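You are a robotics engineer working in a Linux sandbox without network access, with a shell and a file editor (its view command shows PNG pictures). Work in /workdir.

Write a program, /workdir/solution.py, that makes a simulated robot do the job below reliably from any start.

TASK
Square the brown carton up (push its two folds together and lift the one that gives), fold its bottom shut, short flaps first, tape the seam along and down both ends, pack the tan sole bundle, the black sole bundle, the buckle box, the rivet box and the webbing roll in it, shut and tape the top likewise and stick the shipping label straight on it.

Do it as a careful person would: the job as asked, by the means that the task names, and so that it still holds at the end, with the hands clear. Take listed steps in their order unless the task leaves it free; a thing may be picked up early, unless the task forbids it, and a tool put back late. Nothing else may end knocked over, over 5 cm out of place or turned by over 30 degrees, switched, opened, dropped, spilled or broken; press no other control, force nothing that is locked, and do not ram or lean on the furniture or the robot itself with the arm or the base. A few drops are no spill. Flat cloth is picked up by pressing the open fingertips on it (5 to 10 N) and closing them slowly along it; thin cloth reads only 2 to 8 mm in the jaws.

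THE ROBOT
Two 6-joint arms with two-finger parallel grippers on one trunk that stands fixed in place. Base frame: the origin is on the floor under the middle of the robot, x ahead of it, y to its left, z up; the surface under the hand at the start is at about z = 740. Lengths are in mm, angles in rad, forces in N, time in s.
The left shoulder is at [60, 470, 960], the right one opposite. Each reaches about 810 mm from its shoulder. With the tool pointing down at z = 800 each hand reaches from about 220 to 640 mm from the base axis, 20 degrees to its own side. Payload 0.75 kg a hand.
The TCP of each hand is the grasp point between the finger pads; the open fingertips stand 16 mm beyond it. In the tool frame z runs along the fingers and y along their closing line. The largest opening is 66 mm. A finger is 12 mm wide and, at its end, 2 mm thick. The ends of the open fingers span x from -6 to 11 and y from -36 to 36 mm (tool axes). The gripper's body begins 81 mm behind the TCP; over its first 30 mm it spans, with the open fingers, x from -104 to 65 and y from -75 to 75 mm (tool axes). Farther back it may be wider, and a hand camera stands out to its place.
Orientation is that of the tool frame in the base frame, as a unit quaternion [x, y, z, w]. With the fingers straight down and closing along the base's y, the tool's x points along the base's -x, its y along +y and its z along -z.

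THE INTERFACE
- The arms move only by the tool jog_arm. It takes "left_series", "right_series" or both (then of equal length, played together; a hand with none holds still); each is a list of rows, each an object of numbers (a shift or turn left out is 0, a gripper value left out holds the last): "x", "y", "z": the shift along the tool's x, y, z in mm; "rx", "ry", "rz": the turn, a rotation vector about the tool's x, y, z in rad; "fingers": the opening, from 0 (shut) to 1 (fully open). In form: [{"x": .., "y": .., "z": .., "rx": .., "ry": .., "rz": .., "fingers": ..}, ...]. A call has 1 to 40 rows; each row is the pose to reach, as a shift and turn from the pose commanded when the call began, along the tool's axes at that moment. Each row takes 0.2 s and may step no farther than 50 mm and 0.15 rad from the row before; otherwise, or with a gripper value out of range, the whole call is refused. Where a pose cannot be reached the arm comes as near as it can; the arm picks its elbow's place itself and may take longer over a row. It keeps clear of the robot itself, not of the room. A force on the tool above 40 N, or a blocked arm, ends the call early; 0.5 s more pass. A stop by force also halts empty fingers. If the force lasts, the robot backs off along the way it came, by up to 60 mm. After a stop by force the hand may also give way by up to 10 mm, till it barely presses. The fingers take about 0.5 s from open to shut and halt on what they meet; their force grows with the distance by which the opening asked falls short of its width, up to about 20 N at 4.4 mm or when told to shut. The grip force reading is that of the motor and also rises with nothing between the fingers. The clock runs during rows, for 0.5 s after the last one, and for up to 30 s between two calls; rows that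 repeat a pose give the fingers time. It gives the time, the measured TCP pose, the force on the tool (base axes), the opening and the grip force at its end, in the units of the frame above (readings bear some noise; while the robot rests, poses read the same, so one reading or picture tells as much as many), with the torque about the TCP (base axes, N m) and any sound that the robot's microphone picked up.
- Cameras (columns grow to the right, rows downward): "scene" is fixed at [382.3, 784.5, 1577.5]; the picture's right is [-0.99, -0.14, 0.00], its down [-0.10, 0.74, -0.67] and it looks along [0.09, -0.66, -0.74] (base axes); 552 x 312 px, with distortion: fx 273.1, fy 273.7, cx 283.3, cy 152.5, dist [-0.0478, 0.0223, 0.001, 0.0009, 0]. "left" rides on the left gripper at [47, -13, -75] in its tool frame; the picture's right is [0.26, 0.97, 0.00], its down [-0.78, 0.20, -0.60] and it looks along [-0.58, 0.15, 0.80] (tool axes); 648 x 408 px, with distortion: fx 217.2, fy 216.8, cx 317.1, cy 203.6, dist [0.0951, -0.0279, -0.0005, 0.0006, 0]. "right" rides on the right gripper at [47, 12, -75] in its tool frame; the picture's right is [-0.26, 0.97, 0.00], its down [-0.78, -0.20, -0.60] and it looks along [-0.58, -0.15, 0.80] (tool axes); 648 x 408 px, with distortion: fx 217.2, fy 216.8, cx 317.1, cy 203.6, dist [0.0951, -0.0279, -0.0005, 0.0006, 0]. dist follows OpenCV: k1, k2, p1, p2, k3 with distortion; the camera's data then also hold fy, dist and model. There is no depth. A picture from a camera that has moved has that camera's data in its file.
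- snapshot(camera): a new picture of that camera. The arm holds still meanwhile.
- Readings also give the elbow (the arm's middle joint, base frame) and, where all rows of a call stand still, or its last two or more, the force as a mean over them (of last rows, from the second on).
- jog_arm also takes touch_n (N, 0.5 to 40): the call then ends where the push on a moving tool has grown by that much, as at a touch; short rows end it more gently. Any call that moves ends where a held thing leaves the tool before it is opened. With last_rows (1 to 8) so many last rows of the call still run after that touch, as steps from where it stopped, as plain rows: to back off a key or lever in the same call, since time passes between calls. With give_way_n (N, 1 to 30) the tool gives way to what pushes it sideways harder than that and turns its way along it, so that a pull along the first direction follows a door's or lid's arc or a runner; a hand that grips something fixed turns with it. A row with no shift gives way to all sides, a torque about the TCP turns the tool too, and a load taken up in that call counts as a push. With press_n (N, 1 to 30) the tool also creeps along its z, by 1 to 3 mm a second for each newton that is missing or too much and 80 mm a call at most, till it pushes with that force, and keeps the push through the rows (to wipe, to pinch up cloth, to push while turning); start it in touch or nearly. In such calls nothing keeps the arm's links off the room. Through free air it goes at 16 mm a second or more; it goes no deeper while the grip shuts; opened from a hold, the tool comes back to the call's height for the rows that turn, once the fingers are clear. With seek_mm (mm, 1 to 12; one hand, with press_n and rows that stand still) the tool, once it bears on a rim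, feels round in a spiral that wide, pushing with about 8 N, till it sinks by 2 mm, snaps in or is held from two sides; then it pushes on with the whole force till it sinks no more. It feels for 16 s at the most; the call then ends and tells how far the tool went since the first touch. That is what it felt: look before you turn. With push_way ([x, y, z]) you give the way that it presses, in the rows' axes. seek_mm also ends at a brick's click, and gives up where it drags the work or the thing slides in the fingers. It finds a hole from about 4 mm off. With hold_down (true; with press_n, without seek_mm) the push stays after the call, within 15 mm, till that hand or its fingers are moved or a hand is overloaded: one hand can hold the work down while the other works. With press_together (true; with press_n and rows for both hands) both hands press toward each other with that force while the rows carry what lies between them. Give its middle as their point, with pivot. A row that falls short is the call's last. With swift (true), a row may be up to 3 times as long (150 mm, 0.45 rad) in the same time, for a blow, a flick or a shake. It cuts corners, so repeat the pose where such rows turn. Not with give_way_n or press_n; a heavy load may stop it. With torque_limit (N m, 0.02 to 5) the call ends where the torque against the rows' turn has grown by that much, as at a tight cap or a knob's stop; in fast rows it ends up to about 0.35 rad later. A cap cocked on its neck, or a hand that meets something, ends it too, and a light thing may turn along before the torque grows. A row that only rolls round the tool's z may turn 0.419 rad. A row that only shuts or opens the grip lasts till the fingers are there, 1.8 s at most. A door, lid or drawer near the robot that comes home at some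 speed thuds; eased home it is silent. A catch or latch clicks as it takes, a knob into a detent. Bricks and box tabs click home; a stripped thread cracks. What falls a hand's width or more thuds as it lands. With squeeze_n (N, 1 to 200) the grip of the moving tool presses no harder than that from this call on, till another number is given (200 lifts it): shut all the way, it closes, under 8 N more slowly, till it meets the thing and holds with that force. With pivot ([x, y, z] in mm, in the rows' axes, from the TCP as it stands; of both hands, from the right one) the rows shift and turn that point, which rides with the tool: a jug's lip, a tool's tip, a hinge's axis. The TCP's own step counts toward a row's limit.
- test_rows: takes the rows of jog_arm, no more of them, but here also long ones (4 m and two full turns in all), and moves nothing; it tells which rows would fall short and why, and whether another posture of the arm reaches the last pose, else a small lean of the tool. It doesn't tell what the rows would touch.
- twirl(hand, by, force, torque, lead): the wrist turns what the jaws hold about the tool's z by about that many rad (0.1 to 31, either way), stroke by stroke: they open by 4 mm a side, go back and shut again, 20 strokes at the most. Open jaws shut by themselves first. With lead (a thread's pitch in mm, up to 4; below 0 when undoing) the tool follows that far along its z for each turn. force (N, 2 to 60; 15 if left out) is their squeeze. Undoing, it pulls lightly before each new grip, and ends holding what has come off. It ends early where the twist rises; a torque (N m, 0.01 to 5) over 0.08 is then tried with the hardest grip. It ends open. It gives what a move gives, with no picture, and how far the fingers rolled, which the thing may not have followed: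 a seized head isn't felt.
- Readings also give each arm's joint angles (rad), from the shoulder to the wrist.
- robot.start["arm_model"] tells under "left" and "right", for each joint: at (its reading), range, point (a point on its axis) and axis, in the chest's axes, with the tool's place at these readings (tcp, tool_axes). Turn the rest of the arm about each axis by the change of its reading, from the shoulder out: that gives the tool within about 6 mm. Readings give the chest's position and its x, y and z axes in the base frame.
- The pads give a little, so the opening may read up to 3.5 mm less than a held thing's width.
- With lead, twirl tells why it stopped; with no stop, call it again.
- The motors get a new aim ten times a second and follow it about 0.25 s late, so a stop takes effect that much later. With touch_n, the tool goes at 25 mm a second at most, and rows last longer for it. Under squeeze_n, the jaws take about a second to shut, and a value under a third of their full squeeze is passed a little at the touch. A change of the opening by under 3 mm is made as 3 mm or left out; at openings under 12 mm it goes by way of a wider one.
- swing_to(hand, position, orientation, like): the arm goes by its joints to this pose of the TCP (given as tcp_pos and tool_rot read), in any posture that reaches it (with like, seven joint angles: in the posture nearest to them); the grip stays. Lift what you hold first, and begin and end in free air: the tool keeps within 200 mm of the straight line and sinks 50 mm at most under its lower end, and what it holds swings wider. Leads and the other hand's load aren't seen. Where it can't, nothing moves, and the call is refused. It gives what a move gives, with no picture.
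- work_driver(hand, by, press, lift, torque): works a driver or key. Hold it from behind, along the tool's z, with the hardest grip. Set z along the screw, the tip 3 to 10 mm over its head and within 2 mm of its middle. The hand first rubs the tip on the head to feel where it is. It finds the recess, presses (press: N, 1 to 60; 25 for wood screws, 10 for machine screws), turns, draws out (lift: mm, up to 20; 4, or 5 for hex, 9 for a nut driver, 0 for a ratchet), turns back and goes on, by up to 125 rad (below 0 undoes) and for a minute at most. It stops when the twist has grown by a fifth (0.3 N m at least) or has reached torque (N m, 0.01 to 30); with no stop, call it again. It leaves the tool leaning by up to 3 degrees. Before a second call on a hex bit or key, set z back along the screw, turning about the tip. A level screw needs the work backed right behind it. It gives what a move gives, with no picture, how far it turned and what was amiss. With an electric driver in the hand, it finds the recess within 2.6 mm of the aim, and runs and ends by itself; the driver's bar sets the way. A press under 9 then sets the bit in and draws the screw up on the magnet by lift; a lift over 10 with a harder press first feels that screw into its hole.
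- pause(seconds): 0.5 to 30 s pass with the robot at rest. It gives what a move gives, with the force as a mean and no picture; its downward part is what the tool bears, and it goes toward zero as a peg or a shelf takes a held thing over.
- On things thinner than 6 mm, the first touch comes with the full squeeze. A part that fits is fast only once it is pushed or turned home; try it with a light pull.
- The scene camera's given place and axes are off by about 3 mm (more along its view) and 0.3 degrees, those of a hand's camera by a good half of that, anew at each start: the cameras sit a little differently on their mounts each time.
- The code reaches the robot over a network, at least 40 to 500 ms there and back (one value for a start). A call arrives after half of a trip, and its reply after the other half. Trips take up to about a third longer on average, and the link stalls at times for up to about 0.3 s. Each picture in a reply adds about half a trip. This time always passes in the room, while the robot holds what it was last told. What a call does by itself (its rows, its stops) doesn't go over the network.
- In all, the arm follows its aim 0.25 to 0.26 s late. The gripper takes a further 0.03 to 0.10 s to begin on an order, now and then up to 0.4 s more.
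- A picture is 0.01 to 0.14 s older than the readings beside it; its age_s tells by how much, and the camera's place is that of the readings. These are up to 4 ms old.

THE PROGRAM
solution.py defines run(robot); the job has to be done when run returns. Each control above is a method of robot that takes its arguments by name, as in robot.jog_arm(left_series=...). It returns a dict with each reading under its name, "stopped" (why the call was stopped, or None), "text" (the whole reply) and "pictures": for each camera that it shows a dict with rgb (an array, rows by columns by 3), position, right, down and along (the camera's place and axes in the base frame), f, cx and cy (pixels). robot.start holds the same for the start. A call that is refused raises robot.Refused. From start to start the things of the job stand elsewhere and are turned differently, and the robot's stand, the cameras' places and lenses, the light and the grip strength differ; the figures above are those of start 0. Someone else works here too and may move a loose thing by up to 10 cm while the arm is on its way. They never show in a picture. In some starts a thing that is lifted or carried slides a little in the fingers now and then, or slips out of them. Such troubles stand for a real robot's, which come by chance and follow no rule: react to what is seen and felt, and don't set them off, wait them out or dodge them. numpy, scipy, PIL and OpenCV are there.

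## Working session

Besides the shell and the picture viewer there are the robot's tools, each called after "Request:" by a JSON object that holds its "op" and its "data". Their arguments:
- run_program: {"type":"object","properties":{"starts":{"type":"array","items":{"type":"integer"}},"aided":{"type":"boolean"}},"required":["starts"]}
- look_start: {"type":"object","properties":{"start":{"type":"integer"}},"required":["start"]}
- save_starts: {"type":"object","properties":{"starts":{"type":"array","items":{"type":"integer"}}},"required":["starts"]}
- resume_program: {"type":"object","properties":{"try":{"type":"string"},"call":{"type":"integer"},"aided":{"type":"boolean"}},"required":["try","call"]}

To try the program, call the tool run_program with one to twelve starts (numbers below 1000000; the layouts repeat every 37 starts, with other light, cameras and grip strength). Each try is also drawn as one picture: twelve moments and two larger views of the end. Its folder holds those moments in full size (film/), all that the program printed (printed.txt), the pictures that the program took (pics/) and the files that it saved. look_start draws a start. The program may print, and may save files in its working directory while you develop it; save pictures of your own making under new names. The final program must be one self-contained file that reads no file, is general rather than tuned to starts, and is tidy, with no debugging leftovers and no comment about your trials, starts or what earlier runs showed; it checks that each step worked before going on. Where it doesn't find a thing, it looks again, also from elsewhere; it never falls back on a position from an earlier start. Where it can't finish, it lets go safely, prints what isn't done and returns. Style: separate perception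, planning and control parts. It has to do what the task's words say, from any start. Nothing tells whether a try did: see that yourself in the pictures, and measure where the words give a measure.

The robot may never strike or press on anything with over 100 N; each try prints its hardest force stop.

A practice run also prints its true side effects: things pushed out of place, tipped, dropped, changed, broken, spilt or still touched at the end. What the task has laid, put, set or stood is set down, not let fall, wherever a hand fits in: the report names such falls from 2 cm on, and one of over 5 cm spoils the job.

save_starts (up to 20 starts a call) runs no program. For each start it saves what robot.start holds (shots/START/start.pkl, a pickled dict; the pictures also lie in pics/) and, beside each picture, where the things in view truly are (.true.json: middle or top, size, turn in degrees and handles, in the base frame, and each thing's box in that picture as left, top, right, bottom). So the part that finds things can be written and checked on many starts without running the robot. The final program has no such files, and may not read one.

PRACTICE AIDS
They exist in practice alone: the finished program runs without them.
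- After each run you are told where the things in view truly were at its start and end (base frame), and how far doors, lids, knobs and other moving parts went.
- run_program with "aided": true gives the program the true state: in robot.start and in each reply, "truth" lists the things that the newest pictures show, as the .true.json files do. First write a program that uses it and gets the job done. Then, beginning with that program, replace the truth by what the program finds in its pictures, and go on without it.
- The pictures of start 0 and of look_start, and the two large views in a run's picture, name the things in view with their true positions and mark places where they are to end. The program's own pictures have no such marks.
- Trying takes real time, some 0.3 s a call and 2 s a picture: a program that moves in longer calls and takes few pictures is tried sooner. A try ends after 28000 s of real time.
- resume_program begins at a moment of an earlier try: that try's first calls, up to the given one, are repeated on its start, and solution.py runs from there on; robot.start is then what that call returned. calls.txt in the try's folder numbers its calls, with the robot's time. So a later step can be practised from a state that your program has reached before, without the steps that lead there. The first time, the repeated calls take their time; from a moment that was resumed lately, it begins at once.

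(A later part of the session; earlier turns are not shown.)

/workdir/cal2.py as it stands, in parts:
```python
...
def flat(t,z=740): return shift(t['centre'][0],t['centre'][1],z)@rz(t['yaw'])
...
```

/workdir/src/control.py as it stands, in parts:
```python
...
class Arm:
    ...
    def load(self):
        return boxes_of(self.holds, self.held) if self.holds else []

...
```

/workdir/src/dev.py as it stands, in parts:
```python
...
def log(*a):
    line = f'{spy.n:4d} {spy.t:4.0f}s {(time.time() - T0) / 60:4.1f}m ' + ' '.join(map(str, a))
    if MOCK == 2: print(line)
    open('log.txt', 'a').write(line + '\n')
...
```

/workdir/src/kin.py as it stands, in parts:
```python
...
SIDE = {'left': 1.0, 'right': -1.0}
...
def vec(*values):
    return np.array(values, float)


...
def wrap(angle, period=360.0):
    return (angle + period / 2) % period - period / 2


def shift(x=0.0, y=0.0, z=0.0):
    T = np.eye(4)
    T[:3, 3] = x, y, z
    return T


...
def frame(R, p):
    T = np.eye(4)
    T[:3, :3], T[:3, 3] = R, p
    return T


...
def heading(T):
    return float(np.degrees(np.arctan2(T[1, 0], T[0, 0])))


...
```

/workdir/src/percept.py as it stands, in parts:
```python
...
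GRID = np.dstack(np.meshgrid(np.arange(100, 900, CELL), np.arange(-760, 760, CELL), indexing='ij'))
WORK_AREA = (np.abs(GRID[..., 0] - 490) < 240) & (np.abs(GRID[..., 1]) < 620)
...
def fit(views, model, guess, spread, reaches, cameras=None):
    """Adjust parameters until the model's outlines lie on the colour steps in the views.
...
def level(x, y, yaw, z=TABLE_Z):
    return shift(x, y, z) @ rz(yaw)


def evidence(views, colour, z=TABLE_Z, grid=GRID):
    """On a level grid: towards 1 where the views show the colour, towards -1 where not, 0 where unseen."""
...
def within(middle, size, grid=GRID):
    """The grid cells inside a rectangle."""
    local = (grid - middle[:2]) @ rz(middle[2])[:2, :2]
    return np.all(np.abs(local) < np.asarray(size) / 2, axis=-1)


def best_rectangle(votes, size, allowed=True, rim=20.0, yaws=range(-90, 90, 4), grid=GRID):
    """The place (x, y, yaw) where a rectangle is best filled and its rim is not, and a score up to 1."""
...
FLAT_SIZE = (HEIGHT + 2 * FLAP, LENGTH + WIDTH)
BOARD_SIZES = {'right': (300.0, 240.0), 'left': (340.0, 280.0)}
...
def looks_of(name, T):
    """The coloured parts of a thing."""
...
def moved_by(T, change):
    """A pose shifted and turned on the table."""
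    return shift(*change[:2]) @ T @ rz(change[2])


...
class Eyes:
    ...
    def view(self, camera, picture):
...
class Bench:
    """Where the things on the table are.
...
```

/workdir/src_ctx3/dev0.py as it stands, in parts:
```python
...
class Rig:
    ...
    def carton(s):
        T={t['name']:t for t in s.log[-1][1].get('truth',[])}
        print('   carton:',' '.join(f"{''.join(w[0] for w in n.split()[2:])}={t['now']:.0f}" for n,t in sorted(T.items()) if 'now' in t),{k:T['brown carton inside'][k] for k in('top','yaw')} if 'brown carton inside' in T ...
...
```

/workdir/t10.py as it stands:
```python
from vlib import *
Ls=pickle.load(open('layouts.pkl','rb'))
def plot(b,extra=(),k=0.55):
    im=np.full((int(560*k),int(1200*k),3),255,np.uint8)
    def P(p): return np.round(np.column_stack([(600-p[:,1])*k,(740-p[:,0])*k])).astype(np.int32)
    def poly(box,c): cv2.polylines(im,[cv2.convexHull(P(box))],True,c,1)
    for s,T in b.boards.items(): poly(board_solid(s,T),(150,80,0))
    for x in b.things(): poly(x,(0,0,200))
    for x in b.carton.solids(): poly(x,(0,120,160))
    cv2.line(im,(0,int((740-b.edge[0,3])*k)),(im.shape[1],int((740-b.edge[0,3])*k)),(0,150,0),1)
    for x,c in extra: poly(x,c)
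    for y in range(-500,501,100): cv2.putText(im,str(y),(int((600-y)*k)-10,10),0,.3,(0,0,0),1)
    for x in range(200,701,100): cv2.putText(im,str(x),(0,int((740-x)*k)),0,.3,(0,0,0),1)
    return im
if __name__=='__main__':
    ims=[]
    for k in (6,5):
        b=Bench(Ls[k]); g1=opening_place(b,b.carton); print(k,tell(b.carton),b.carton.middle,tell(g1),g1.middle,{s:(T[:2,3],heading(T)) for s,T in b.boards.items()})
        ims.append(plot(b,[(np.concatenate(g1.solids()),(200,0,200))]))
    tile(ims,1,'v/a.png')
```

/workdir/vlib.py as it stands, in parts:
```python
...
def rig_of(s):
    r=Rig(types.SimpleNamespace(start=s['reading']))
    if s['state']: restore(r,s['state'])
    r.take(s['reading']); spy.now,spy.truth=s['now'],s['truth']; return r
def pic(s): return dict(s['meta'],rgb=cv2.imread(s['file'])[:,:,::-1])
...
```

View /workdir/v/a.png

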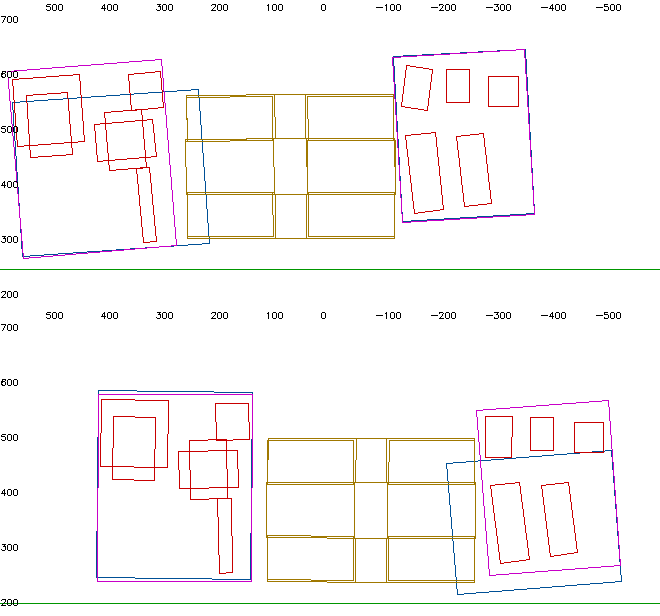

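```bash
cd /workdir && sed -n 1,50p src/percept.py; sed -n 64,440p src/percept.py
```

```text
# ======================================================================
# Perception: box models fitted to outlines in the pictures
# ======================================================================

TABLE_Z = 740.0
TABLE_COLOUR = vec(134, 172, 139)
CELL = 5.0
GRID = np.dstack(np.meshgrid(np.arange(100, 900, CELL), np.arange(-760, 760, CELL), indexing='ij'))
WORK_AREA = (np.abs(GRID[..., 0] - 490) < 240) & (np.abs(GRID[..., 1]) < 620)
CUBE = np.array([[x, y, z] for x in (0, 1) for y in (0, 1) for z in (0, 1)], float)
CUBE_EDGES = [(a, b) for a in range(8) for b in range(a) if np.abs(CUBE[a] - CUBE[b]).sum() == 1]


def block(T, low, high):
    """The eight corners of a box that spans from low to high in the frame T."""
    return place(T, np.asarray(low) + CUBE * (np.asarray(high) - np.asarray(low)))


def disc(T, radius):
    """Points round a circle in the xy plane of the frame T."""
    angles = np.arange(0, 360, 18)
    return place(T, radius * np.column_stack([cos(angles), sin(angles), 0 * angles]))


def edges_of(solids):
    """The edges of some boxes and discs, as pairs of indices into their joined corners."""
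    firsts = np.cumsum([0] + [len(solid) for solid in solids])
    return np.array([(first + a, first + b) for first, solid in zip(firsts, solids)
                     for a, b in (CUBE_EDGES if len(solid) == 8 else zip(range(len(solid)), np.roll(range(len(solid)), 1)))])


def thinned(points, cell):
    return points[np.unique(np.round(points / cell), axis=0, return_index=True)[1]]


def ramp(value, low, high):
    return np.clip((value - low) / (high - low), 0, 1)


def finger_solids(T, width):
    """The two fingers of a gripper at the tool pose T."""
    solids = []
    for sign in (1, -1):
        section = [(-6, 11, 0, 2, TIP), (-16, 22, 0, 24, -42), (-16, 30, 0, 28, -62), (-16, 30, 0, 28, -72)]
        solids.append(place(T, [(x, sign * (width / 2 + y), z)
                                for x0, x1, y0, y1, z in section for x in (x0, x1) for y in (y0, y1)]))
    return solids

class View:
    """A picture, its camera, and how strongly each pixel shows each colour."""

    def __init__(self, picture, balance=None):
        self.pose = frame(np.column_stack([picture[k] for k in ('right', 'down', 'along')]), picture['position'])
        self.lens = np.array([[picture['f'], 0, picture['cx']], [0, picture['fy'], picture['cy']], [0, 0, 1]])
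        self.dist = np.array(picture['dist'], float)
        self.rgb = picture['rgb'].astype(np.float32)
        self.shape = self.rgb.shape[:2]
        self.hidden = np.zeros(self.shape, np.uint8)
        self.balance = self.table_balance() if balance is None else balance
        self.rgb *= self.balance.astype(np.float32)
        soft = np.log(cv2.GaussianBlur(self.rgb, (0, 0), 0.7) + 6)
        self.r, self.b, self.light = soft[..., 0] - soft[..., 1], soft[..., 2] - soft[..., 1], soft[..., 1]
        self.maps = {}

    def table_balance(self):
        """Channel gains that give the green table top its usual colour."""
        colours = self.from_above(self.rgb)[0][WORK_AREA]
        red, green, blue = colours.T
        table = (green > 1.1 * red) & (green > 1.08 * blue) & (green < 1.5 * red) & (green > 60)
        return TABLE_COLOUR / np.median(colours[table], axis=0) if table.sum() > 200 else np.ones(3)

    def colour(self, name):
        if name not in self.maps:
            self.maps[name] = COLOURS[name](self.r, self.b, self.light).astype(np.float32)
        return self.maps[name]

    def project(self, points, pose=None):
        """Pixels of points, and which of them lie within the lens's field."""
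        local = place(inv(self.pose if pose is None else pose), points)
        x, y = (local[:, :2] / np.maximum(local[:, 2:], 1.0)).T
        radius = np.hypot(x, y)
        ahead = (local[:, 2] > 5) & (radius < 1.85)
        r2 = np.minimum(radius, 1.85) ** 2
        k1, k2, p1, p2, k3 = self.dist
        gain = 1 + r2 * (k1 + r2 * (k2 + r2 * k3))
        u = x * gain + ahead * (2 * p1 * x * y + p2 * (r2 + 2 * x * x))
        v = y * gain + ahead * (p1 * (r2 + 2 * y * y) + 2 * p2 * x * y)
        return np.column_stack([u, v]) * self.lens.diagonal()[:2] + self.lens[:2, 2], ahead

    def rays(self, pixels):
        flat = cv2.undistortPointsIter(np.array(pixels, float).reshape(-1, 1, 2), self.lens, self.dist, None, None,
                                       (cv2.TERM_CRITERIA_COUNT, 25, 0))[:, 0]
        return np.column_stack([flat, np.ones(len(flat))]) @ self.pose[:3, :3].T

    def at_height(self, pixels, z):
        rays = self.rays(pixels)
        return self.pose[:3, 3] + rays * ((z - self.pose[2, 3]) / np.minimum(rays[:, 2], -1e-3))[:, None]

    def sample(self, image, pixels, outside=0):
        """Interpolated image values at a two-dimensional array of pixels."""
        pixels = np.clip(pixels, -50, 2000).astype(np.float32)
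        return cv2.remap(image, pixels[..., 0], pixels[..., 1], cv2.INTER_LINEAR, borderValue=outside)

    def from_above(self, image, z=TABLE_Z, grid=GRID):
        """An image resampled on a level grid, and where that grid is seen."""
        pixels, ahead = self.project(np.dstack([grid, np.full(grid.shape[:2], z)]).reshape(-1, 3))
        pixels = np.where(ahead[:, None], pixels, -50).reshape(grid.shape)
        return self.sample(image, pixels), self.sample(self.hidden, pixels, 1) == 0

    def paint(self, image, solid, value):
        """Fill the outline of a convex solid."""
        pairs = CUBE_EDGES if len(solid) == 8 else [(a, b) for a in range(len(solid)) for b in range(a)]
        a, b = solid[np.array(pairs).T]
        points = (a + (b - a) * np.linspace(0, 1, 7)[:, None, None]).reshape(-1, 3)
        points = points[place(inv(self.pose), points)[:, 2] > 5]
        if len(points) > 2:
            pixels = np.clip(self.project(points)[0], -3000, 3000)
            cv2.fillConvexPoly(image, cv2.convexHull(np.round(pixels * 8).astype(np.int32)), value, shift=3)

    def hide(self, solids, margin=3):
        mask = np.zeros(self.shape, np.uint8)
        for solid in solids:
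            self.paint(mask, solid, 1)
        self.hidden = self.hidden | cv2.dilate(mask, np.ones((2 * margin + 1,) * 2, np.uint8))

    def without(self, solids):
        """The same view with some more solids blanked."""
        view = copy(self)
        view.hide(solids)
        return view

    def outline(self, solids, spacing=7.0):
        """Points on the joint outline of some boxes and discs, as weights of their corners, with outward normals."""
        corners, ends = np.concatenate(solids), edges_of(solids)
        pixels = np.clip(self.project(corners)[0], -200, 900)
        counts = np.clip(np.linalg.norm(pixels[ends[:, 0]] - pixels[ends[:, 1]], axis=1) / spacing + 0.6, 0, 40).astype(int)
        pairs = np.repeat(ends, counts, axis=0)
        if not len(pairs):
            return pairs, np.zeros(0), np.zeros((0, 2))
        share = np.concatenate([(np.arange(n) + 0.5) / n for n in counts if n])
        (here, ahead), (on, _) = (self.project(along_edges(corners, pairs, share + d)) for d in (0, 0.002))
        normal = (on - here)[:, ::-1] * [1, -1]
        normal /= np.linalg.norm(normal, axis=1, keepdims=True) + 1e-9
        covered = np.zeros(self.shape, np.uint8)
        for solid in solids:
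            self.paint(covered, solid, 255)
        sides = self.sample(covered, here[:, None] + normal[:, None] * vec(-2, 2)[:, None]).astype(float)
        normal *= np.sign(sides[:, 0] - sides[:, 1])[:, None]
        keep = (ahead & (np.abs(sides[:, 0] - sides[:, 1]) > 200)
                & (self.sample(self.hidden, here[:, None], 1)[:, 0] == 0))
        outermost = keep.copy()
        for k in np.flatnonzero(keep):
            gap = (here[keep] - here[k])
            outward = gap @ normal[k]
            beside = np.abs(gap @ (normal[k, ::-1] * [1, -1])) < spacing
            outermost[k] = not np.any(beside & (outward > 0.05) & (outward < 4) & (normal[keep] @ normal[k] > 0.99)
                                      & np.any(pairs[keep] != pairs[k], axis=1))
        return pairs[outermost], share[outermost], normal[outermost]

    def find_steps(self, colour, pixels, normal, reach):
        """Where the colour ends along each normal, and whether that step is clear."""
        side = max(3, min(int(reach) // 2, 8))
        steps = np.arange(-reach - side, reach + side + 1)
        line = pixels[:, None] + normal[:, None] * steps[:, None]
        seen = self.sample(self.hidden, line, 1) == 0
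        level = np.cumsum(np.pad((self.sample(self.colour(colour), line) - 0.5) * seen, ((0, 0), (1, 0))), axis=1)
        cut = np.arange(side, len(steps) - side + 1)
        contrast = (2 * level[:, cut] - level[:, cut - side] - level[:, cut + side]) / side
        best = (contrast - 0.25 * ((steps[cut] - 0.5) / reach) ** 2).argmax(axis=1)
        rough = pixels + normal * (steps[cut][best] - 0.5)[:, None]
        strip = self.sample(self.rgb, rough[:, None] + normal[:, None] * np.arange(-3, 3.1, 0.5)[:, None])
        inner, outer = strip[:, :2].mean(axis=1), strip[:, -2:].mean(axis=1)
        step = inner - outer
        mix = np.einsum('nkc,nc->nk', strip[:, 2:-2] - outer[:, None], step) / ((step ** 2).sum(axis=1)[:, None] + 1)
        fine = np.clip((np.clip(mix, -0.2, 1.2) - 0.5).sum(axis=1) * 0.5, -1.5, 1.5)
        return rough + normal * fine[:, None], contrast[np.arange(len(best)), best] > 0.6


COLOURS = {
    'card': lambda r, b, light: ramp(r - b, 0.16, 0.3) * ramp(r, -0.06, 0.03) * ramp(r, 0.55, 0.42),
    'board': lambda r, b, light: 1 - ramp(np.minimum(-r, -b), 0.04, 0.13),
    'table': lambda r, b, light: ramp(np.minimum(-r, -b), 0.04, 0.13),
    'red': lambda r, b, light: ramp(r, 0.26, 0.4) * ramp(r + b, 0.0, 0.15),
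    'orange': lambda r, b, light: ramp(b, -0.42, -0.58) * ramp(r, 0.12, 0.22),
    'green': lambda r, b, light: ramp(r, -0.34, -0.44) * ramp(b, -0.1, -0.2),
    'yellow': lambda r, b, light: ramp(b, -0.4, -0.55) * ramp(r, 0.26, 0.18) * ramp(r, -0.25, -0.15),
    'blue': lambda r, b, light: ramp(b, 0.14, 0.28),
    'white': lambda r, b, light: ramp(light, 4.95, 5.25) * ramp(np.abs(r) + np.abs(b), 0.22, 0.14),
}


def along_edges(corners, pairs, share):
    return corners[pairs[:, 0]] + (corners[pairs[:, 1]] - corners[pairs[:, 0]]) * share[:, None]


def fit(views, model, guess, spread, reaches, cameras=None):
    """Adjust parameters until the model's outlines lie on the colour steps in the views.

    `model(p)` lists (colour, boxes); `cameras(p)`, if given, lists the views' poses.  The parameters are
    expected within `spread` of zero.  Returns them and, for each view and part, how many outline points were looked at and how many agree."""
    p = np.array(guess, float)
    for reach in reaches:
        parts, marks = model(p), []
        for v, view in enumerate(views):
            view.pose = cameras(p)[v] if cameras else view.pose
            for k, (colour, solids) in enumerate(parts):
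                pairs, share, normal = view.outline(solids)
                if len(pairs):
                    pixels = view.project(along_edges(np.concatenate(solids), pairs, share))[0]
                    found, clear = view.find_steps(colour, pixels, normal, reach)
                    marks.append((v, k, len(pairs), pairs[clear], share[clear], normal[clear], found[clear]))

        def misses(p):
            corners = [np.concatenate(solids) for _, solids in model(p)]
            poses = cameras(p) if cameras else [None] * len(views)
            return [((views[v].project(along_edges(corners[k], pairs, share), poses[v])[0] - found) * normal).sum(axis=1)
                    for v, k, _, pairs, share, normal, found in marks] + [np.zeros(0)]

        for _ in range(2):
            miss = np.concatenate(misses(p))
            slopes = np.column_stack([(np.concatenate(misses(p + d)) - miss) * 100 for d in np.diag(spread) / 100])
            move, scale = np.zeros(len(p)), max(0.7, reach / 6)
            for _ in range(8):
                weight = 0.2 / (1 + ((miss + slopes @ move) / scale) ** 2) ** 2 / scale ** 2
                move = -np.linalg.solve(slopes.T @ (slopes * weight[:, None]) + np.eye(len(p)),
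                                        slopes.T @ (weight * miss) + p / spread)
            p = p + move * spread
    tally = np.zeros((len(views), len(parts), 2))
    for (v, k, count, *_), miss in zip(marks, misses(p)):
        tally[v, k] = count, (np.abs(miss) < 2).sum()
    for v, view in enumerate(views):
        view.pose = cameras(p)[v] if cameras else view.pose
    return p, tally


# The carton's frame: origin under the middle of its front wall's outside; x from the bottom to the top
# opening, y along that wall towards the fold it shares with the left wall, z into the tube.
CARD, LENGTH, WIDTH, HEIGHT, FLAP = 3.5, 220.0, 160.0, 101.0, 80.0
WALLS, LONG, SHORT = ('front', 'left', 'back', 'right'), ('front', 'back'), ('right', 'left')


def wall_frames(shear):
    """For each wall a frame on the middle of its inner face (y along it, z into the tube) and its span."""
    side = vec(0, -WIDTH * cos(shear), WIDTH * sin(shear))
    return {'front': (shift(z=CARD), LENGTH),
            'left': (shift(*(side / 2 + vec(0, LENGTH / 2, CARD))) @ rx(180 - shear), WIDTH),
            'back': (shift(*(side + vec(0, 0, CARD))) @ rx(180), LENGTH),
            'right': (shift(*(side / 2 + vec(0, -LENGTH / 2, CARD))) @ rx(-shear), WIDTH)}


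def carton_plates(shear, flaps=None):
    """Walls and flaps by name; shear is 90 for a square tube, a flap's angle is 90 when it is shut."""
    plates = {}
    for name, (T, span) in wall_frames(shear).items():
        half = HEIGHT / 2 - (CARD if span == WIDTH else 0)
        plates[name] = block(T, (-half, -span / 2, -CARD), (half, span / 2, 0))
        for end in ('bottom', 'top'):
            hinge = crease(shear, end, name) @ ry((flaps or {}).get((end, name), 0.0))
            plates[end, name] = block(hinge, (-CARD / 2, 2 - span / 2, 0), (CARD / 2, span / 2 - 2, FLAP))
    return plates


def crease(shear, end, name):
    """A frame on the middle of a flap's crease: x towards the inside of the carton, z along the upright flap."""
    T, span = wall_frames(shear)[name]
    sign = -1 if end == 'bottom' else 1
    half = HEIGHT / 2 - (CARD if span == WIDTH else 0)
    return T @ shift(sign * half, 0, -CARD / 2) @ frame(np.column_stack([(0, 0, 1), (0, -sign, 0), (sign, 0, 0)]), 0)


def level(x, y, yaw, z=TABLE_Z):
    return shift(x, y, z) @ rz(yaw)


def evidence(views, colour, z=TABLE_Z, grid=GRID):
    """On a level grid: towards 1 where the views show the colour, towards -1 where not, 0 where unseen."""
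    votes, count = np.zeros(grid.shape[:2]), np.zeros(grid.shape[:2])
    for view in views:
        value, seen = view.from_above(view.colour(colour), z, grid)
        votes += (2 * value - 1) * seen
        count += seen
    return (votes / (count + 0.3)).astype(np.float32)


def within(middle, size, grid=GRID):
    """The grid cells inside a rectangle."""
    local = (grid - middle[:2]) @ rz(middle[2])[:2, :2]
    return np.all(np.abs(local) < np.asarray(size) / 2, axis=-1)


def best_rectangle(votes, size, allowed=True, rim=20.0, yaws=range(-90, 90, 4), grid=GRID):
    """The place (x, y, yaw) where a rectangle is best filled and its rim is not, and a score up to 1."""
    cell = grid[1, 0, 0] - grid[0, 0, 0]
    half = np.array(size) / 2
    span = np.ceil((np.linalg.norm(half) + rim) / cell)
    x, y = np.mgrid[-span:span + 1, -span:span + 1] * cell
    best = (-1.0, None)
    for yaw in yaws:
        beyond = np.maximum(np.abs(x * cos(yaw) + y * sin(yaw)) - half[0], np.abs(y * cos(yaw) - x * sin(yaw)) - half[1])
        inside, outside = beyond < 0, (beyond >= 0) & (beyond < rim)
        kernel = (inside / inside.sum() - outside / outside.sum()).astype(np.float32) / 2
        score = np.where(allowed, cv2.filter2D(votes, -1, kernel, borderType=cv2.BORDER_CONSTANT), -1)
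        at = np.unravel_index(score.argmax(), score.shape)
        best = max(best, (float(score[at]), np.r_[grid[at], yaw]), key=lambda found: found[0])
    return best[1], best[0]


FLAT = carton_plates(2.0)
FLAT_SIZE = (HEIGHT + 2 * FLAP, LENGTH + WIDTH)
BOARD_SIZES = {'right': (300.0, 240.0), 'left': (340.0, 280.0)}


def board_solid(side, T, heights=(0, 9)):
    half = np.array(BOARD_SIZES[side]) / 2
    return block(T, (*-half, heights[0]), (*half, heights[1]))


def slot_depth(views, T):
    """How dark the slots between the upper flaps are, if the flat carton's middle has this pose."""
    depths = []
    for sign in (1, -1):
        x, y = np.meshgrid(sign * np.arange(62, 120, 4.0), np.arange(16, 45, 1.0), indexing='ij')
        grid = place(T, np.dstack([x, y, 0 * x]))[..., :2]
        for view in views:
            light, seen = view.from_above(view.light, TABLE_Z + 12, grid)
            if seen.all():
                profile = light.mean(axis=0)
                depths.append(np.median(profile) - profile[8:-8].min())
    return np.mean(depths) if depths else 0.0


def right_way_round(views, T):
    """The pose of the flat carton's middle, turned so that the bottom flaps are towards its -x."""
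    return max((T, T @ rz(180)), key=lambda way: slot_depth(views, way))


def search_flat(views):
    """The rough pose of the flat carton's middle."""
    middle, score = best_rectangle(evidence(views, 'card', TABLE_Z + 10), FLAT_SIZE, WORK_AREA)
    if score < 0.45:
        raise Trouble('the flat carton is not to be seen')
    return right_way_round(views, level(*middle))


def search_table(views):
    """Rough poses of the flat carton, the boards to either side of it and the table's near edge."""
    flat, table = search_flat(views), evidence(views, 'table')
    table[within(np.r_[flat[:2, 3], heading(flat)], np.add(FLAT_SIZE, 16))] = 1
    found = {side: level(*best_rectangle(-table, size, WORK_AREA & (SIDE[side] * (GRID[..., 1] - flat[1, 3]) > 150))[0])
             for side, size in BOARD_SIZES.items()}
    rise = np.convolve(table[:, np.abs(GRID[0, :, 1]) < 550].mean(axis=1), vec(1, 1, 1, -1, -1, -1), 'same')
    return {**found, 'flat': flat, 'edge': level(GRID[5 + rise[5:60].argmax(), 0, 0], 0, 0)}


GOODS = {'tan sole bundle': (142, 54, 38), 'black sole bundle': (129, 49, 38), 'buckle box': (75, 48, 36),
         'rivet box': (60, 42, 32), 'webbing roll': (54, 54, 25)}
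BOARD_Z, GUN_Z, LABEL_Z = 749.0, 778.0, 824.0
LABEL_SIZE = (114.0, 76.0)
BELONGS = {'left': ['gun', 'label'], 'right': list(GOODS)}

# What marks each thing out: colour, middle, size on the table and height.  A sole's band lies towards its heel.
MARKS = {'buckle box': ('green', (0, 0), (75, 48), 36), 'rivet box': ('yellow', (0, 0), (60, 42), 32),
         'webbing roll': ('blue', (0, 0), (54, 54), 25), 'tan sole bundle': ('red', (-17, 0), (22, 47), 38),
         'black sole bundle': ('white', (-15, 0), (22, 43), 38)}


def boxes_of(name, T):
    """Boxes round one of the goods, the label or the gun.

    The frame of the first two lies under their middle, x along their length.  The gun's lies in the middle of its
    roller, x towards its nose, y towards the roll, z along the axles."""
    if name == 'gun':
        return [block(T, (-160, 27, -29), (-54, 95, 29)), block(T, (-141, 8, -29), (-73, 114, 29)),
                block(T, (-54, -14, -29), (12, 45, 29)), block(T, (-296, 21, -17), (-160, 45, 17))]
    length, width, height = (*LABEL_SIZE, 0.1) if name == 'label' else GOODS[name]
    return [block(T, (-length / 2, -width / 2, 0), (length / 2, width / 2, height))]


def looks_of(name, T):
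    """The coloured parts of a thing."""
    if name in BOARD_SIZES:
        return [('board', [board_solid(name, T)])]
    if name == 'flat':
        return [('board', [place(T @ shift(y=WIDTH / 2), plate) for plate in FLAT.values()])]
    if name == 'edge':
        return [('table', [block(T, (0, -500, -0.1), (12, 500, 0))])]
    if name == 'gun':
        return [('red', [disc(T @ shift(-107, 60, 25), 35.7)]), ('red', [block(T, (-293, 23, -16.5), (-166, 43, 16.5))])]
    if name == 'label':
        return [('white', boxes_of(name, T))]
    colour, middle, (length, width), height = MARKS[name]
    if length == width:
        return [(colour, [disc(T @ shift(z=z), width / 2) for z in (2, height)])]
    return [(colour, [block(T @ shift(*middle), (-length / 2, -width / 2, 1), (length / 2, width / 2, height))])]


def moved_by(T, change):
    """A pose shifted and turned on the table."""
    return shift(*change[:2]) @ T @ rz(change[2])


def patch(middle, half, cell):
    return np.dstack(np.meshgrid(*[np.arange(m - half, m + half, cell) for m in middle[:2]], indexing='ij'))


def end_contrast(views, name, T):
    """How much of an edge the pictures show round both ends of a sole."""
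    length, width, height = GOODS[name]
    angles = np.arange(-60, 61, 15)
    way = np.column_stack([cos(angles), sin(angles), 0 * angles])
    way = np.concatenate([way, -way])
    rim = way * (0.4 * width) + np.sign(way[:, :1]) * vec(length / 2 - 0.4 * width, 0, 0) + vec(0, 0, height)
    found = []
    for view in views:
        pixels = view.project(place(T, rim[:, None] + way[:, None] * np.arange(-6, 7, 2.0)[:, None]).reshape(-1, 3))[0]
        pixels = pixels.reshape(len(rim), -1, 2)
        strips = np.dstack([view.sample(image, pixels) for image in (view.light, 4 * view.r, 2 * view.b)])
        steps = np.linalg.norm(strips[:, 2:] - strips[:, :-2], axis=2).max(axis=1)
        found += list(np.minimum(steps, 0.3)[~view.sample(view.hidden, pixels, 1).any(axis=1)])
    return np.mean(found) if found else 0.0


def search_goods(views, names, middle, taken):
    """Rough poses of those of the named goods that show within reach of a place, leaving out the `taken` boxes."""
    grid, found = patch(middle, 290, 2.5), {}
```

```bash
cd /workdir && sed -n 440,775p src/percept.py
```

```text
    grid, found = patch(middle, 290, 2.5), {}
    free = np.ones(grid.shape[:2], bool)
    for box in taken:
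        free &= ~within(np.r_[box[:, :2].mean(axis=0), 0], np.ptp(box[:, :2], axis=0), grid)
    for name, (colour, offset, size, height) in MARKS.items():
        if name in names:
            votes = evidence(views, colour, BOARD_Z + height, grid)
            if name.endswith('box'):
                sticker = np.minimum(evidence(views, 'white', BOARD_Z + height, grid), cv2.dilate(votes, np.ones((17, 17))))
                votes = np.maximum(votes, sticker)
            spot, score = best_rectangle(votes, size, free, 10, range(-90, 90, 6) if size[0] != size[1] else (0,), grid)
            if score > 0.3:
                ways = [level(*spot, BOARD_Z) @ rz(turn) @ shift(*np.negative(offset)) for turn in (0, 180)]
                found[name] = max(ways, key=lambda T: end_contrast(views, name, T)) if any(offset) else ways[0]
                free &= ~within(spot, np.add(size, 24), grid)
    return found


def search_gun(views, middle):
    """The gun's rough pose, from its round hub and its long handle, or None."""
    grid = patch(middle, 330, 4.0)
    hub, score = best_rectangle(evidence(views, 'red', GUN_Z + 25, grid), (62, 62), True, 14, (0, 30, 60), grid)
    votes = evidence(views, 'red', GUN_Z + 14, grid)

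    def handle(yaw):
        T = level(*hub[:2], yaw, GUN_Z) @ shift(107, -60)
        return votes[within(np.r_[place(T, (-230, 33, 0))[:2], yaw], (120, 20), grid)].mean(), T

    filled, T = max((handle(yaw) for yaw in range(-180, 180, 3)), key=lambda found: found[0])
    return T if min(score, filled) > 0.2 else None


def search_label(views, board):
    """The label's rough pose on its feeder, x pointing away from the robot, or None."""
    middle = np.r_[board[:2, 3], heading(board)]
    grid = patch(middle, 220, 4.0)
    votes = cv2.morphologyEx(evidence(views, 'white', LABEL_Z, grid), cv2.MORPH_CLOSE, np.ones((7, 7)))
    spot, score = best_rectangle(votes, LABEL_SIZE, within(middle, BOARD_SIZES['left'], grid), 12, range(-90, 90, 3), grid)
    return level(*spot, LABEL_Z) if score > 0.3 else None


def refine(views, name, T, reaches=(10, 6, 3, 3)):
    """The pose of one of the goods, the gun or the label near a guess, or None if it is not there."""
    change, tally = fit(views, lambda change: looks_of(name, moved_by(T, change)), np.zeros(3), vec(8, 8, 6), reaches)
    looked, agreed = tally.sum(axis=(0, 1))
    return moved_by(T, change) if agreed >= max(6, 0.3 * looked) else None


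def gun_in_hand(views, T):
    """The pose of the held gun, which may have slid or twisted between the fingers, or None if it is not near T."""
    def slid(p):
        return T @ shift(p[0] - 175, 0, p[1]) @ ry(p[2]) @ shift(175)

    def model(p):
        roll = [block(slid(p) @ shift(-107, 60) @ rz(turn), (-53.5, -9.4, -24), (53.5, 9.4, 24)) for turn in range(0, 180, 20)]
        return [('orange', roll), looks_of('gun', slid(p))[1]]

    p, tally = fit(views, model, np.zeros(3), vec(5, 3, 5), (16, 10, 6, 3, 3))
    looked, agreed = tally.sum(axis=(0, 1))
    return slid(p) if agreed >= max(10, 0.35 * looked) else None


def search_things(views, names, bench, middle):
    """The poses of those of the named things that show within reach of a place."""
    found = search_goods(views, names, middle, bench.things(*names) + [np.concatenate(bench.carton.solids())] * bool(bench.packed))
    if 'gun' in names:
        found['gun'] = search_gun(views, middle)
    if 'label' in names:
        found['label'] = search_label(views, bench.boards['left'])
    found = {name: refine(views, name, bench.grounded(name, T)) for name, T in found.items() if T is not None}
    return {name: T for name, T in found.items() if T is not None}


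class Eyes:
    """Makes views out of pictures, allowing for the errors of the arms and the cameras.

    Each camera's errors begin with its mount's shift and turn; a hand's go on with its arm's joints and stand."""

    HAND_SPREAD = vec(1.6, 1.6, 1.6, 0.2, 0.2, 0.2, 0.8, 0.45, 0.4, 2.5, 1.4, 3.5, 4.0, 4.0, 2.5, 0.25, 0.25)
    SPREADS = {'left': HAND_SPREAD, 'right': HAND_SPREAD, 'scene': vec(3.0, 3.0, 5.0, 0.35, 0.35, 0.35)}
    JOINTS, ROLL, STAND = slice(6, 12), 11, slice(12, 17)

    def __init__(self, arms):
        self.arms = arms
        self.errors = {camera: 0 * spread for camera, spread in self.SPREADS.items()}
        self.balances = {}

    def view(self, camera, picture):
        view = View(picture, self.balances.get(camera))
        view.camera, view.mount = camera, view.pose
        if camera in SIDE:
            arm = self.arms[camera]
            hand = forward(camera, arm.q, stand(camera))
            view.hide(finger_solids(hand, arm.width))
            view.joints, view.mount = arm.q.copy(), inv(hand) @ view.pose
        view.pose = self.true_pose(view, self.errors[camera])
        for side, arm in self.arms.items():
            if side != camera:
                view.hide(hand_solids(arm.pose, arm.width) + limb_solids(side, arm.q + arm.offset))
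        return view

    def true_pose(self, view, error):
        mount = view.mount @ nudge(np.r_[error[:3], np.radians(error[3:6])])
        if view.camera not in SIDE:
            return mount
        return forward(view.camera, view.joints + np.radians(error[self.JOINTS]), stand(view.camera, error[self.STAND])) @ mount

    def find_rolls(self, views):
        """Find the roll error of each wrist that makes all views agree best about where the table shows."""
        def votes(view):
            view.pose = self.true_pose(view, self.errors[view.camera])
            return evidence([view], 'table')[WORK_AREA]

        fixed = 2 * sum(votes(view) for view in views if view.camera == 'scene')
        for side in SIDE:
            def agreement(roll):
                self.errors[side][self.ROLL] = roll
                own = [votes(view) for view in views if view.camera == side]
                return np.sum((fixed + sum(own)) ** 2 - sum(v ** 2 for v in own))
            agreement(max(np.arange(-12, 12.1, 1.5), key=agreement))

    def calibrate(self, views, things, reaches):
        """Fit the errors together with the poses of some things; returns those poses."""
        ends = np.cumsum([len(spread) for spread in self.SPREADS.values()])

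        def errors(p):
            return dict(zip(self.SPREADS, np.split(p, ends)))

        def poses(p):
            return {name: moved_by(T, change) for (name, T), change in zip(things.items(), p[ends[-1]:].reshape(-1, 3))}

        p, tally = fit(views, lambda p: [part for name, T in poses(p).items() for part in looks_of(name, T)],
                       np.r_[np.concatenate(list(self.errors.values())), np.zeros(3 * len(things))],
                       np.r_[np.concatenate(list(self.SPREADS.values())), [20, 20, 6] * len(things)], reaches,
                       lambda p: [self.true_pose(view, errors(p)[view.camera]) for view in views])
        for side in SIDE:
            looked, agreed = tally[[view.camera == side for view in views]].sum(axis=(0, 1))
            if agreed < max(120, 0.35 * looked):
                raise Trouble(f'the {side} camera does not agree with the other ones')
        self.errors = errors(p)
        for camera in self.errors:
            self.balances[camera] = np.median([view.balance for view in views if view.camera == camera], axis=0)
        return poses(p)


def tube_middle(shear):
    return vec(0, -WIDTH / 2 * cos(shear), CARD + WIDTH / 2 * sin(shear))


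class Carton:
    """The carton standing on the table, on its open lower flaps or on its shut ones.

    The yaw is the heading of its long walls towards the left end; `flaps` are the angles of the upper flaps."""

    def __init__(self, x, y, yaw, shear=90.0, legs=True, flaps=None):
        self.x, self.y, self.yaw, self.shear, self.legs = x, y, yaw, shear, legs
        self.flaps = {**dict.fromkeys(WALLS, 0.0), **(flaps or {})}
        self.rim = level(x, y, yaw, TABLE_Z + HEIGHT + (FLAP if legs else CARD / 2))
        self.frame = self.rim @ shift(z=-HEIGHT / 2) @ rz(-90) @ ry(90) @ shift(*-tube_middle(shear))

    @property
    def middle(self):
        return place(self.frame, tube_middle(self.shear))

    def near(self, other, distance, turn):
        return np.linalg.norm((self.middle - other.middle)[:2]) < distance and abs(wrap(self.yaw - other.yaw)) < turn

    def changed(self, flaps=None, **others):
        now = {name: getattr(self, name) for name in ('x', 'y', 'yaw', 'shear', 'legs')}
        return type(self)(**{**now, **others}, flaps={**self.flaps, **(flaps or {})})

    def placed(self, x, y, yaw):
        """The same carton with its middle at another place."""
        swung = self.changed(x=0, y=0, yaw=yaw)
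        return swung.changed(x=x - swung.middle[0], y=y - swung.middle[1])

    def crease(self, name):
        return self.frame @ crease(self.shear, 'bottom', name)

    def solids(self, without=()):
        """Walls and flaps, but for the named upper flaps."""
        angles = {('bottom', name): angle for name, angle in self.flaps.items()}
        return [place(self.frame, plate) for key, plate in carton_plates(self.shear, angles).items()
                if not (key[0] == 'bottom' and key[1] in without or key[0] == 'top' and not self.legs)]


class Tube(Carton):
    """The carton lying on its front wall, flat or opened; x, y and yaw are those of that wall."""

    def __init__(self, *place_and_shape, **named):
        super().__init__(*place_and_shape, **named)
        self.frame = level(self.x, self.y, self.yaw)


def silhouette(view, solids):
    mask = np.zeros(view.shape, np.uint8)
    for solid in solids:
        view.paint(mask, solid, 1)
    return (mask > 0) & (view.hidden == 0)


def search_carton(views, carton):
    """The carton moved to where its corners and edges best keep within the card colour of all views."""
    corners = np.concatenate(carton.changed(x=0, y=0, yaw=0).solids())
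    points = thinned(np.concatenate([along_edges(corners, pairs, np.full(len(pairs), share))
                                     for pairs in [edges_of(np.split(corners, len(corners) // 8))] for share in (0, 0.5, 1)]), 25.0)
    points += (points.mean(axis=0) - points) * 0.04
    shifts = patch((0, 0), 144, 12.0).reshape(-1, 2)

    def best(turn):
        spots = place(level(carton.x, carton.y, carton.yaw + turn, 0), points) + np.pad(shifts, ((0, 0), (0, 1)))[:, None]
        score = -np.linalg.norm(shifts, axis=1) / 2000 - abs(turn) / 1500
        for view in views:
            pixels, ahead = view.project(spots.reshape(-1, 3))
            pixels = np.where(ahead[:, None], pixels, -50).reshape(len(shifts), -1, 2)
            score += np.where(view.sample(view.hidden, pixels, 1) > 0, 0.7, view.sample(view.colour('card'), pixels)).mean(axis=1)
        return score.max(), turn, *shifts[score.argmax()]

    _, turn, dx, dy = max(best(turn) for turn in range(-88, 89, 8))
    return carton.changed(x=carton.x + dx, y=carton.y + dy, yaw=carton.yaw + turn)


def card_area(views, solids):
    """The area within the outlines of some solids that shows card, less the area that does not, in square mm."""
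    middle = np.mean(solids, axis=(0, 1))
    return sum((2 * view.colour('card')[silhouette(view, solids)] - 1).sum()
               * (np.linalg.norm(view.pose[:3, 3] - middle) / view.lens[0, 0]) ** 2 for view in views)


def search_shape(views, carton):
    """The lying tube's shear, or the standing carton's flap angles, that fill the card colour best."""
    if isinstance(carton, Tube):
        return max((carton.changed(shear=shear) for shear in (carton.shear, 2, *range(10, 131, 10))),
                   key=lambda tube: card_area(views, tube.solids()) - 40 * abs(tube.shear - carton.shear))
    for name, expected in carton.flaps.items():
        carton = max((carton.changed({name: angle}) for angle in (expected, *range(-60, 91, 10))),
                     key=lambda bent: card_area(views, bent.solids()) - 40 * abs(bent.flaps[name] - expected))
    return carton


def fit_carton(views, carton, reaches):
    """The carton fitted to the views from a near guess, and the share of its outline that agrees."""
    def shaped(p):
        return carton.changed({name: carton.flaps[name] + change for name, change in zip(WALLS, p[4:])},
                              x=carton.x + p[0], y=carton.y + p[1], yaw=carton.yaw + p[2], shear=carton.shear + p[3])

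    spread = vec(15, 15, 8, 0.1 if carton.shear < 5 else 6, *[0.1 if isinstance(carton, Tube) else 6] * 4)
    p, tally = fit(views, lambda p: [('card', shaped(p).solids())], np.zeros(8), spread, reaches)
    looked, agreed = tally.sum(axis=(0, 1))
    return shaped(p), agreed / (looked + 10)


def find_carton(views, expected):
    """Where and how the carton stands, and how well that agrees with the views."""
    def guesses():
        yield expected
        others = [expected.changed(dict.fromkeys(LONG, angle)) for angle in (50.0, 0.0)] + [expected.changed(shear=62.0)]
        for shape in [expected] + others * (not isinstance(expected, Tube)):
            found = search_carton(views, shape)
            yield from (found.changed(yaw=found.yaw + turn) for turn in (0, 7, -7))

    best = (expected, 0.0)
    for guess in guesses():
        shaped = search_shape(views, fit_carton(views, guess, (16, 10, 6))[0])
        best = max(best, fit_carton(views, shaped, (10, 6, 4, 3)), key=lambda found: found[1])
        if best[1] > 0.73:
            break
    return best


def lies_in(view, carton, name):
    """Whether the colour of one of the goods shows inside the open carton."""
    colour, _, size, height = MARKS[name]
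    inside = np.dstack(np.meshgrid(np.arange(-104, 105, 3.0), np.arange(-75, 76, 3.0), 0, indexing='ij'))
    votes = evidence([view], colour, TABLE_Z + 20 + height, place(carton.rim, inside)[..., :2])
    return 9 * np.sum(votes > 0.2) > 0.12 * np.prod(size)


def card_share(view, carton):
    """The share of the carton's visible outline area that shows card; 1 if too little of it is in view."""
    shown = view.colour('card')[silhouette(view, carton.solids())]
    return shown.mean() if len(shown) > 1500 else 1.0


def tape_contrasts(views, carton):
    """Up the right end, along the seam and down the left end: how much more orange the middle is than the sides."""
    end = LENGTH / 2 + CARD
    stations = ([(shift(-end, 0, -down) @ ry(-90)) for down in (30, 12)] + [shift(along) for along in range(-100, 101, 20)]
                + [(shift(end, 0, -down) @ ry(90)) for down in (12, 30)])
    across = np.array([[(x, sign * y, 0) for x in (-4, 0, 4) for y in ys for sign in (1, -1)] for ys in ((8, 14), (36, 44))])
    found = np.full(len(stations), np.nan)
    for k, station in enumerate(stations):
        T = carton.rim @ station
        for view in views:
            pixels = view.project(place(T, across.reshape(-1, 3)))[0].reshape(2, -1, 2)
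            if unit(view.pose[:3, 3] - T[:3, 3]) @ T[:3, 2] > 0.25 and not view.sample(view.hidden, pixels, 1).any():
                middle, sides = np.median(view.sample(view.r - view.b, pixels), axis=1)
                found[k] = np.fmax(found[k], middle - sides)
    return found


class Bench:
    """Where the things on the table are.

    `places` has the poses of the loose things that lie about, `taken` those from which things were picked up,
    and `packed` those of the packed goods in the rim's frame."""

    def __init__(self, found):
        self.edge, self.boards = found['edge'], {side: found[side] for side in SIDE}
        self.places = {name: found[name] for name in BELONGS['left'] + BELONGS['right'] if name in found}
        self.packed, self.taken, self.feeder = {}, {}, found.get('label')
        self.carton = self.last_seen = Tube(*place(found['flat'], (0, WIDTH / 2, 0))[:2], heading(found['flat']), 2.0)
        self.views = self.seen_at = None

    def grounded(self, name, T):
        """The pose of one of the goods at the height of what it lies on."""
        if name not in GOODS:
            return T
        on_board = within(np.r_[self.boards['right'][:2, 3], heading(self.boards['right'])], BOARD_SIZES['right'], T[:2, 3])
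        return level(*T[:2, 3], heading(T), BOARD_Z if on_board else TABLE_Z)

    def things(self, *without):
        """Boxes round the goods, the gun, the label and its feeder, but for the named ones."""
        poses = {**self.places, **{name: self.carton.rim @ T for name, T in self.packed.items()}}
        found = [box for name, T in poses.items() if name not in without for box in boxes_of(name, T)]
        feeder = self.places.get('label', self.feeder)
        return found if feeder is None else found + [block(feeder, (-34, -61, -76), (88, 61, -3))]

    def obstacles(self, *without):
        """Boxes round everything but the named things and flaps."""
        middle = (self.boards['left'][1, 3] + self.boards['right'][1, 3]) / 2
        found = [block(self.edge, (0, -800, -100), (800, 800, 0)), block(np.eye(4), (-400, -800, 0), (184, 800, 838)),
                 block(self.edge @ shift(488, middle - 10) @ ry(36), (0, -225, 0), (60, 225, 335))]
        found += [board_solid(side, T) for side, T in self.boards.items()]
        return found + self.things(*without) + ([] if 'carton' in without else self.carton.solids(without))
```

```bash
cd /workdir && cat > t15.py <<'E'
from t10 import *
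import os,re
rows=[]
for d in sorted(glob.glob('runs/0[678]*')):
    if os.path.exists(d+'/mark_s0.pkl') and os.path.exists(d+'/mark_s1.pkl'):
        k=int(d.split('start')[1])%37; st=pickle.load(open(d+'/mark_s1.pkl','rb'))['state']['bench']; t=Bench(Ls[k])
        print(d[5:],*[np.r_[(st['boards'][s]-t.boards[s])[:2,3],wrap(heading(st['boards'][s])-heading(t.boards[s]),180)].round().astype(int).tolist() for s in SIDE],end=' | ')
E
python3 t15.py; grep -n "layouts.pkl" *.py | head; python3 -c "
import pickle
l=pickle.load(open('/workdir/runs/081_start65/log.pkl','rb'))
print([t['name'] for t in l[0]['reply']['truth']])"
```

```text
073_start1 [5, -2, -1] [3, -1, 0] | 073_start3 [-1, 1, 0] [0, 0, 0] | 073_start7 [6, -1, -1] [-26, -31, 90] | 074_start0 [-1, 0, 0] [0, 0, 0] | 074_start14 [0, 0, 0] [1, 1, 0] | 074_start18 [-1, -1, 0] [0, -1, 0] | 074_start22 [0, -2, 0] [0, -2, 0] | 074_start28 [7, -3, -1] [2, -5, 0] | 074_start6 [-1, 0, 0] [0, 0, 0] | 075_start14 [-1, 1, 0] [1, 1, 0] | 077_start0 [-1, 0, 0] [-1, 0, 0] | 077_start14 [-1, 1, 0] [1, 1, 0] | 077_start18 [-1, -1, 0] [0, -1, 0] | 077_start6 [-1, 0, 0] [0, 0, 0] | 081_start42 [7, -5, -1] [3, -5, 0] | 081_start56 [6, 0, 0] [-63, 26, -90] | 081_start59 [3, -2, 0] [2, -3, 0] | 081_start62 [-2, -1, -1] [-2, -1, 0] | 081_start65 [-26, -33, 89] [1, -1, 0] | 081_start67 [-3, -1, 0] [-38, -30, 90] | mklay.py:21:pickle.dump(out,open('layouts.pkl','wb'))
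mock.py:29:    m=M(); L=pickle.load(open('/workdir/layouts.pkl','rb'))[start%37]
t10.py:2:Ls=pickle.load(open('layouts.pkl','rb'))
t11.py:2:Ls=pickle.load(open('layouts.pkl','rb'))
t5.py:2:Ls=pickle.load(open('layouts.pkl','rb'))
t7.py:2:Ls=pickle.load(open('layouts.pkl','rb'))
t8.py:2:Ls=pickle.load(open('layouts.pkl','rb'))
['brown carton', 'tan sole bundle', 'brown carton inside', 'black sole bundle', 'buckle box', 'rivet box', 'webbing roll', 'shipping label', 'brown carton left bottom flap', 'brown carton front bottom flap', 'brown carton left wall', 'brown carton back bottom flap', 'brown carton back wall', 'brown carton left top flap', 'brown carton front top flap', 'brown carton back top flap']
```

```bash
cd /workdir && cat > t16.py <<'E'
from t10 import *
import os,time
def hyps(views,flat):
    table = evidence(views, 'table'); table[within(np.r_[flat[:2, 3], heading(flat)], np.add(FLAT_SIZE, 16))] = 1
    out={}
    for side,size in BOARD_SIZES.items():
        al=WORK_AREA & (SIDE[side] * (GRID[..., 1] - flat[1, 3]) > 150); out[side]=[]
        for yaws in (range(-44,45,4),range(48,135,4)):
            spot,sc=best_rectangle(-table,size,al,yaws=yaws); T=level(*spot)
            c,tally=fit(views,lambda c: looks_of(side,moved_by(T,c)),np.zeros(3),vec(20,20,6),(16,10,6,3))
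            out[side].append((moved_by(T,c),sc,tally.sum(axis=(0,1))))
    return out
for run in sys.argv[1:]:
    k=int(run.split('start')[1])%37; t=Bench(Ls[k]); m=pickle.load(open(f'runs/{run}/mark_s1.pkl','rb')); S=[s for s in load(run) if 0<s['n']<=m['n']]
    V=[]
    for s in S:
        s['state']=dict(m['state'],bench=None); r=rig_of(s); V.append(r.eyes.view(s['cam'],pic(s)))
    for n in (17,21):
        t0=time.time(); h=hyps(V[:n],t.carton.frame@shift(y=-80))
        print(run,n,*[f"{s[0]}{np.r_[(T-t.boards[s])[:2,3],wrap(heading(T)-heading(t.boards[s]),180)].round().astype(int).tolist()} {sc:.2f} {ta[1]:.0f}/{ta[0]:.0f}" for s in SIDE for T,sc,ta in h[s]],f'{time.time()-t0:.0f}s',sep=' | ')
E
python3 t16.py 073_start7 081_start56 081_start65 081_start67 081_start59 074_start22 081_start42
```

```text
073_start7 | 17 | l[6, -1, -1] 0.58 381/523 | l[-23, -32, 89] 0.54 180/580 | r[5, -1, 0] 0.66 385/564 | r[-26, -31, 90] 0.57 122/545 | 1s
073_start7 | 21 | l[6, -1, -1] 0.57 453/647 | l[-23, -33, 90] 0.54 222/715 | r[4, -2, 0] 0.68 530/751 | r[-26, -31, 90] 0.58 125/671 | 1s
081_start56 | 17 | l[6, 0, 0] 0.62 439/625 | l[-24, -7, 90] 0.57 68/675 | r[7, 1, 0] 0.65 252/357 | r[-19, -32, -90] 0.56 78/360 | 1s
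081_start56 | 21 | l[6, 0, 0] 0.62 530/758 | l[-23, 31, 90] 0.57 226/742 | r[6, 1, 0] 0.69 377/530 | r[-20, -32, 90] 0.58 125/515 | 1s
081_start65 | 17 | l[1, 0, -1] 0.65 333/431 | l[-30, 28, 89] 0.57 204/442 | r[1, -1, 0] 0.74 410/565 | r[-27, -33, 90] 0.57 171/550 | 1s
081_start65 | 21 | l[1, 0, -1] 0.67 439/596 | l[-31, 28, 89] 0.57 237/605 | r[1, -1, 0] 0.76 525/726 | r[-27, -33, 90] 0.57 186/710 | 1s
081_start67 | 17 | l[-3, -1, 0] 0.56 413/551 | l[-33, -13, 90] 0.56 88/590 | r[-6, -2, -1] 0.70 416/527 | r[-34, 30, 89] 0.61 245/579 | 1s
081_start67 | 21 | l[-3, -1, 0] 0.57 488/663 | l[-33, -13, 90] 0.57 92/734 | r[-6, -2, 0] 0.70 570/713 | r[-34, 29, 90] 0.62 321/749 | 1s
081_start59 | 17 | l[2, -2, 0] 0.68 452/586 | l[-27, -1, -90] 0.59 126/617 | r[20, -47, -80] 0.52 46/382 | r[2, -3, 0] 0.63 389/485 | 1s
081_start59 | 21 | l[2, -2, 0] 0.67 538/721 | l[-27, -1, -90] 0.60 126/757 | r[12, -51, -79] 0.54 47/555 | r[2, -3, 0] 0.66 515/624 | 1s
074_start22 | 17 | l[0, -2, 0] 0.66 484/596 | l[-30, 0, -90] 0.59 114/619 | r[26, -35, -90] 0.53 153/407 | r[0, -2, 0] 0.66 409/497 | 1s
074_start22 | 21 | l[0, -2, 0] 0.65 572/722 | l[-30, 0, -90] 0.59 123/738 | r[20, -40, -85] 0.54 70/577 | r[0, -2, 0] 0.68 535/646 | 1s
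081_start42 | 17 | l[7, -5, -1] 0.62 321/476 | l[-23, 25, 89] 0.55 186/489 | r[3, -4, 0] 0.74 387/486 | r[-19, 32, 90] 0.58 218/535 | 1s
081_start42 | 21 | l[7, -5, -1] 0.62 393/616 | l[-21, -3, 89] 0.55 61/679 | r[3, -5, 0] 0.74 470/618 | r[-19, 31, 90] 0.58 270/689 | 1s
```

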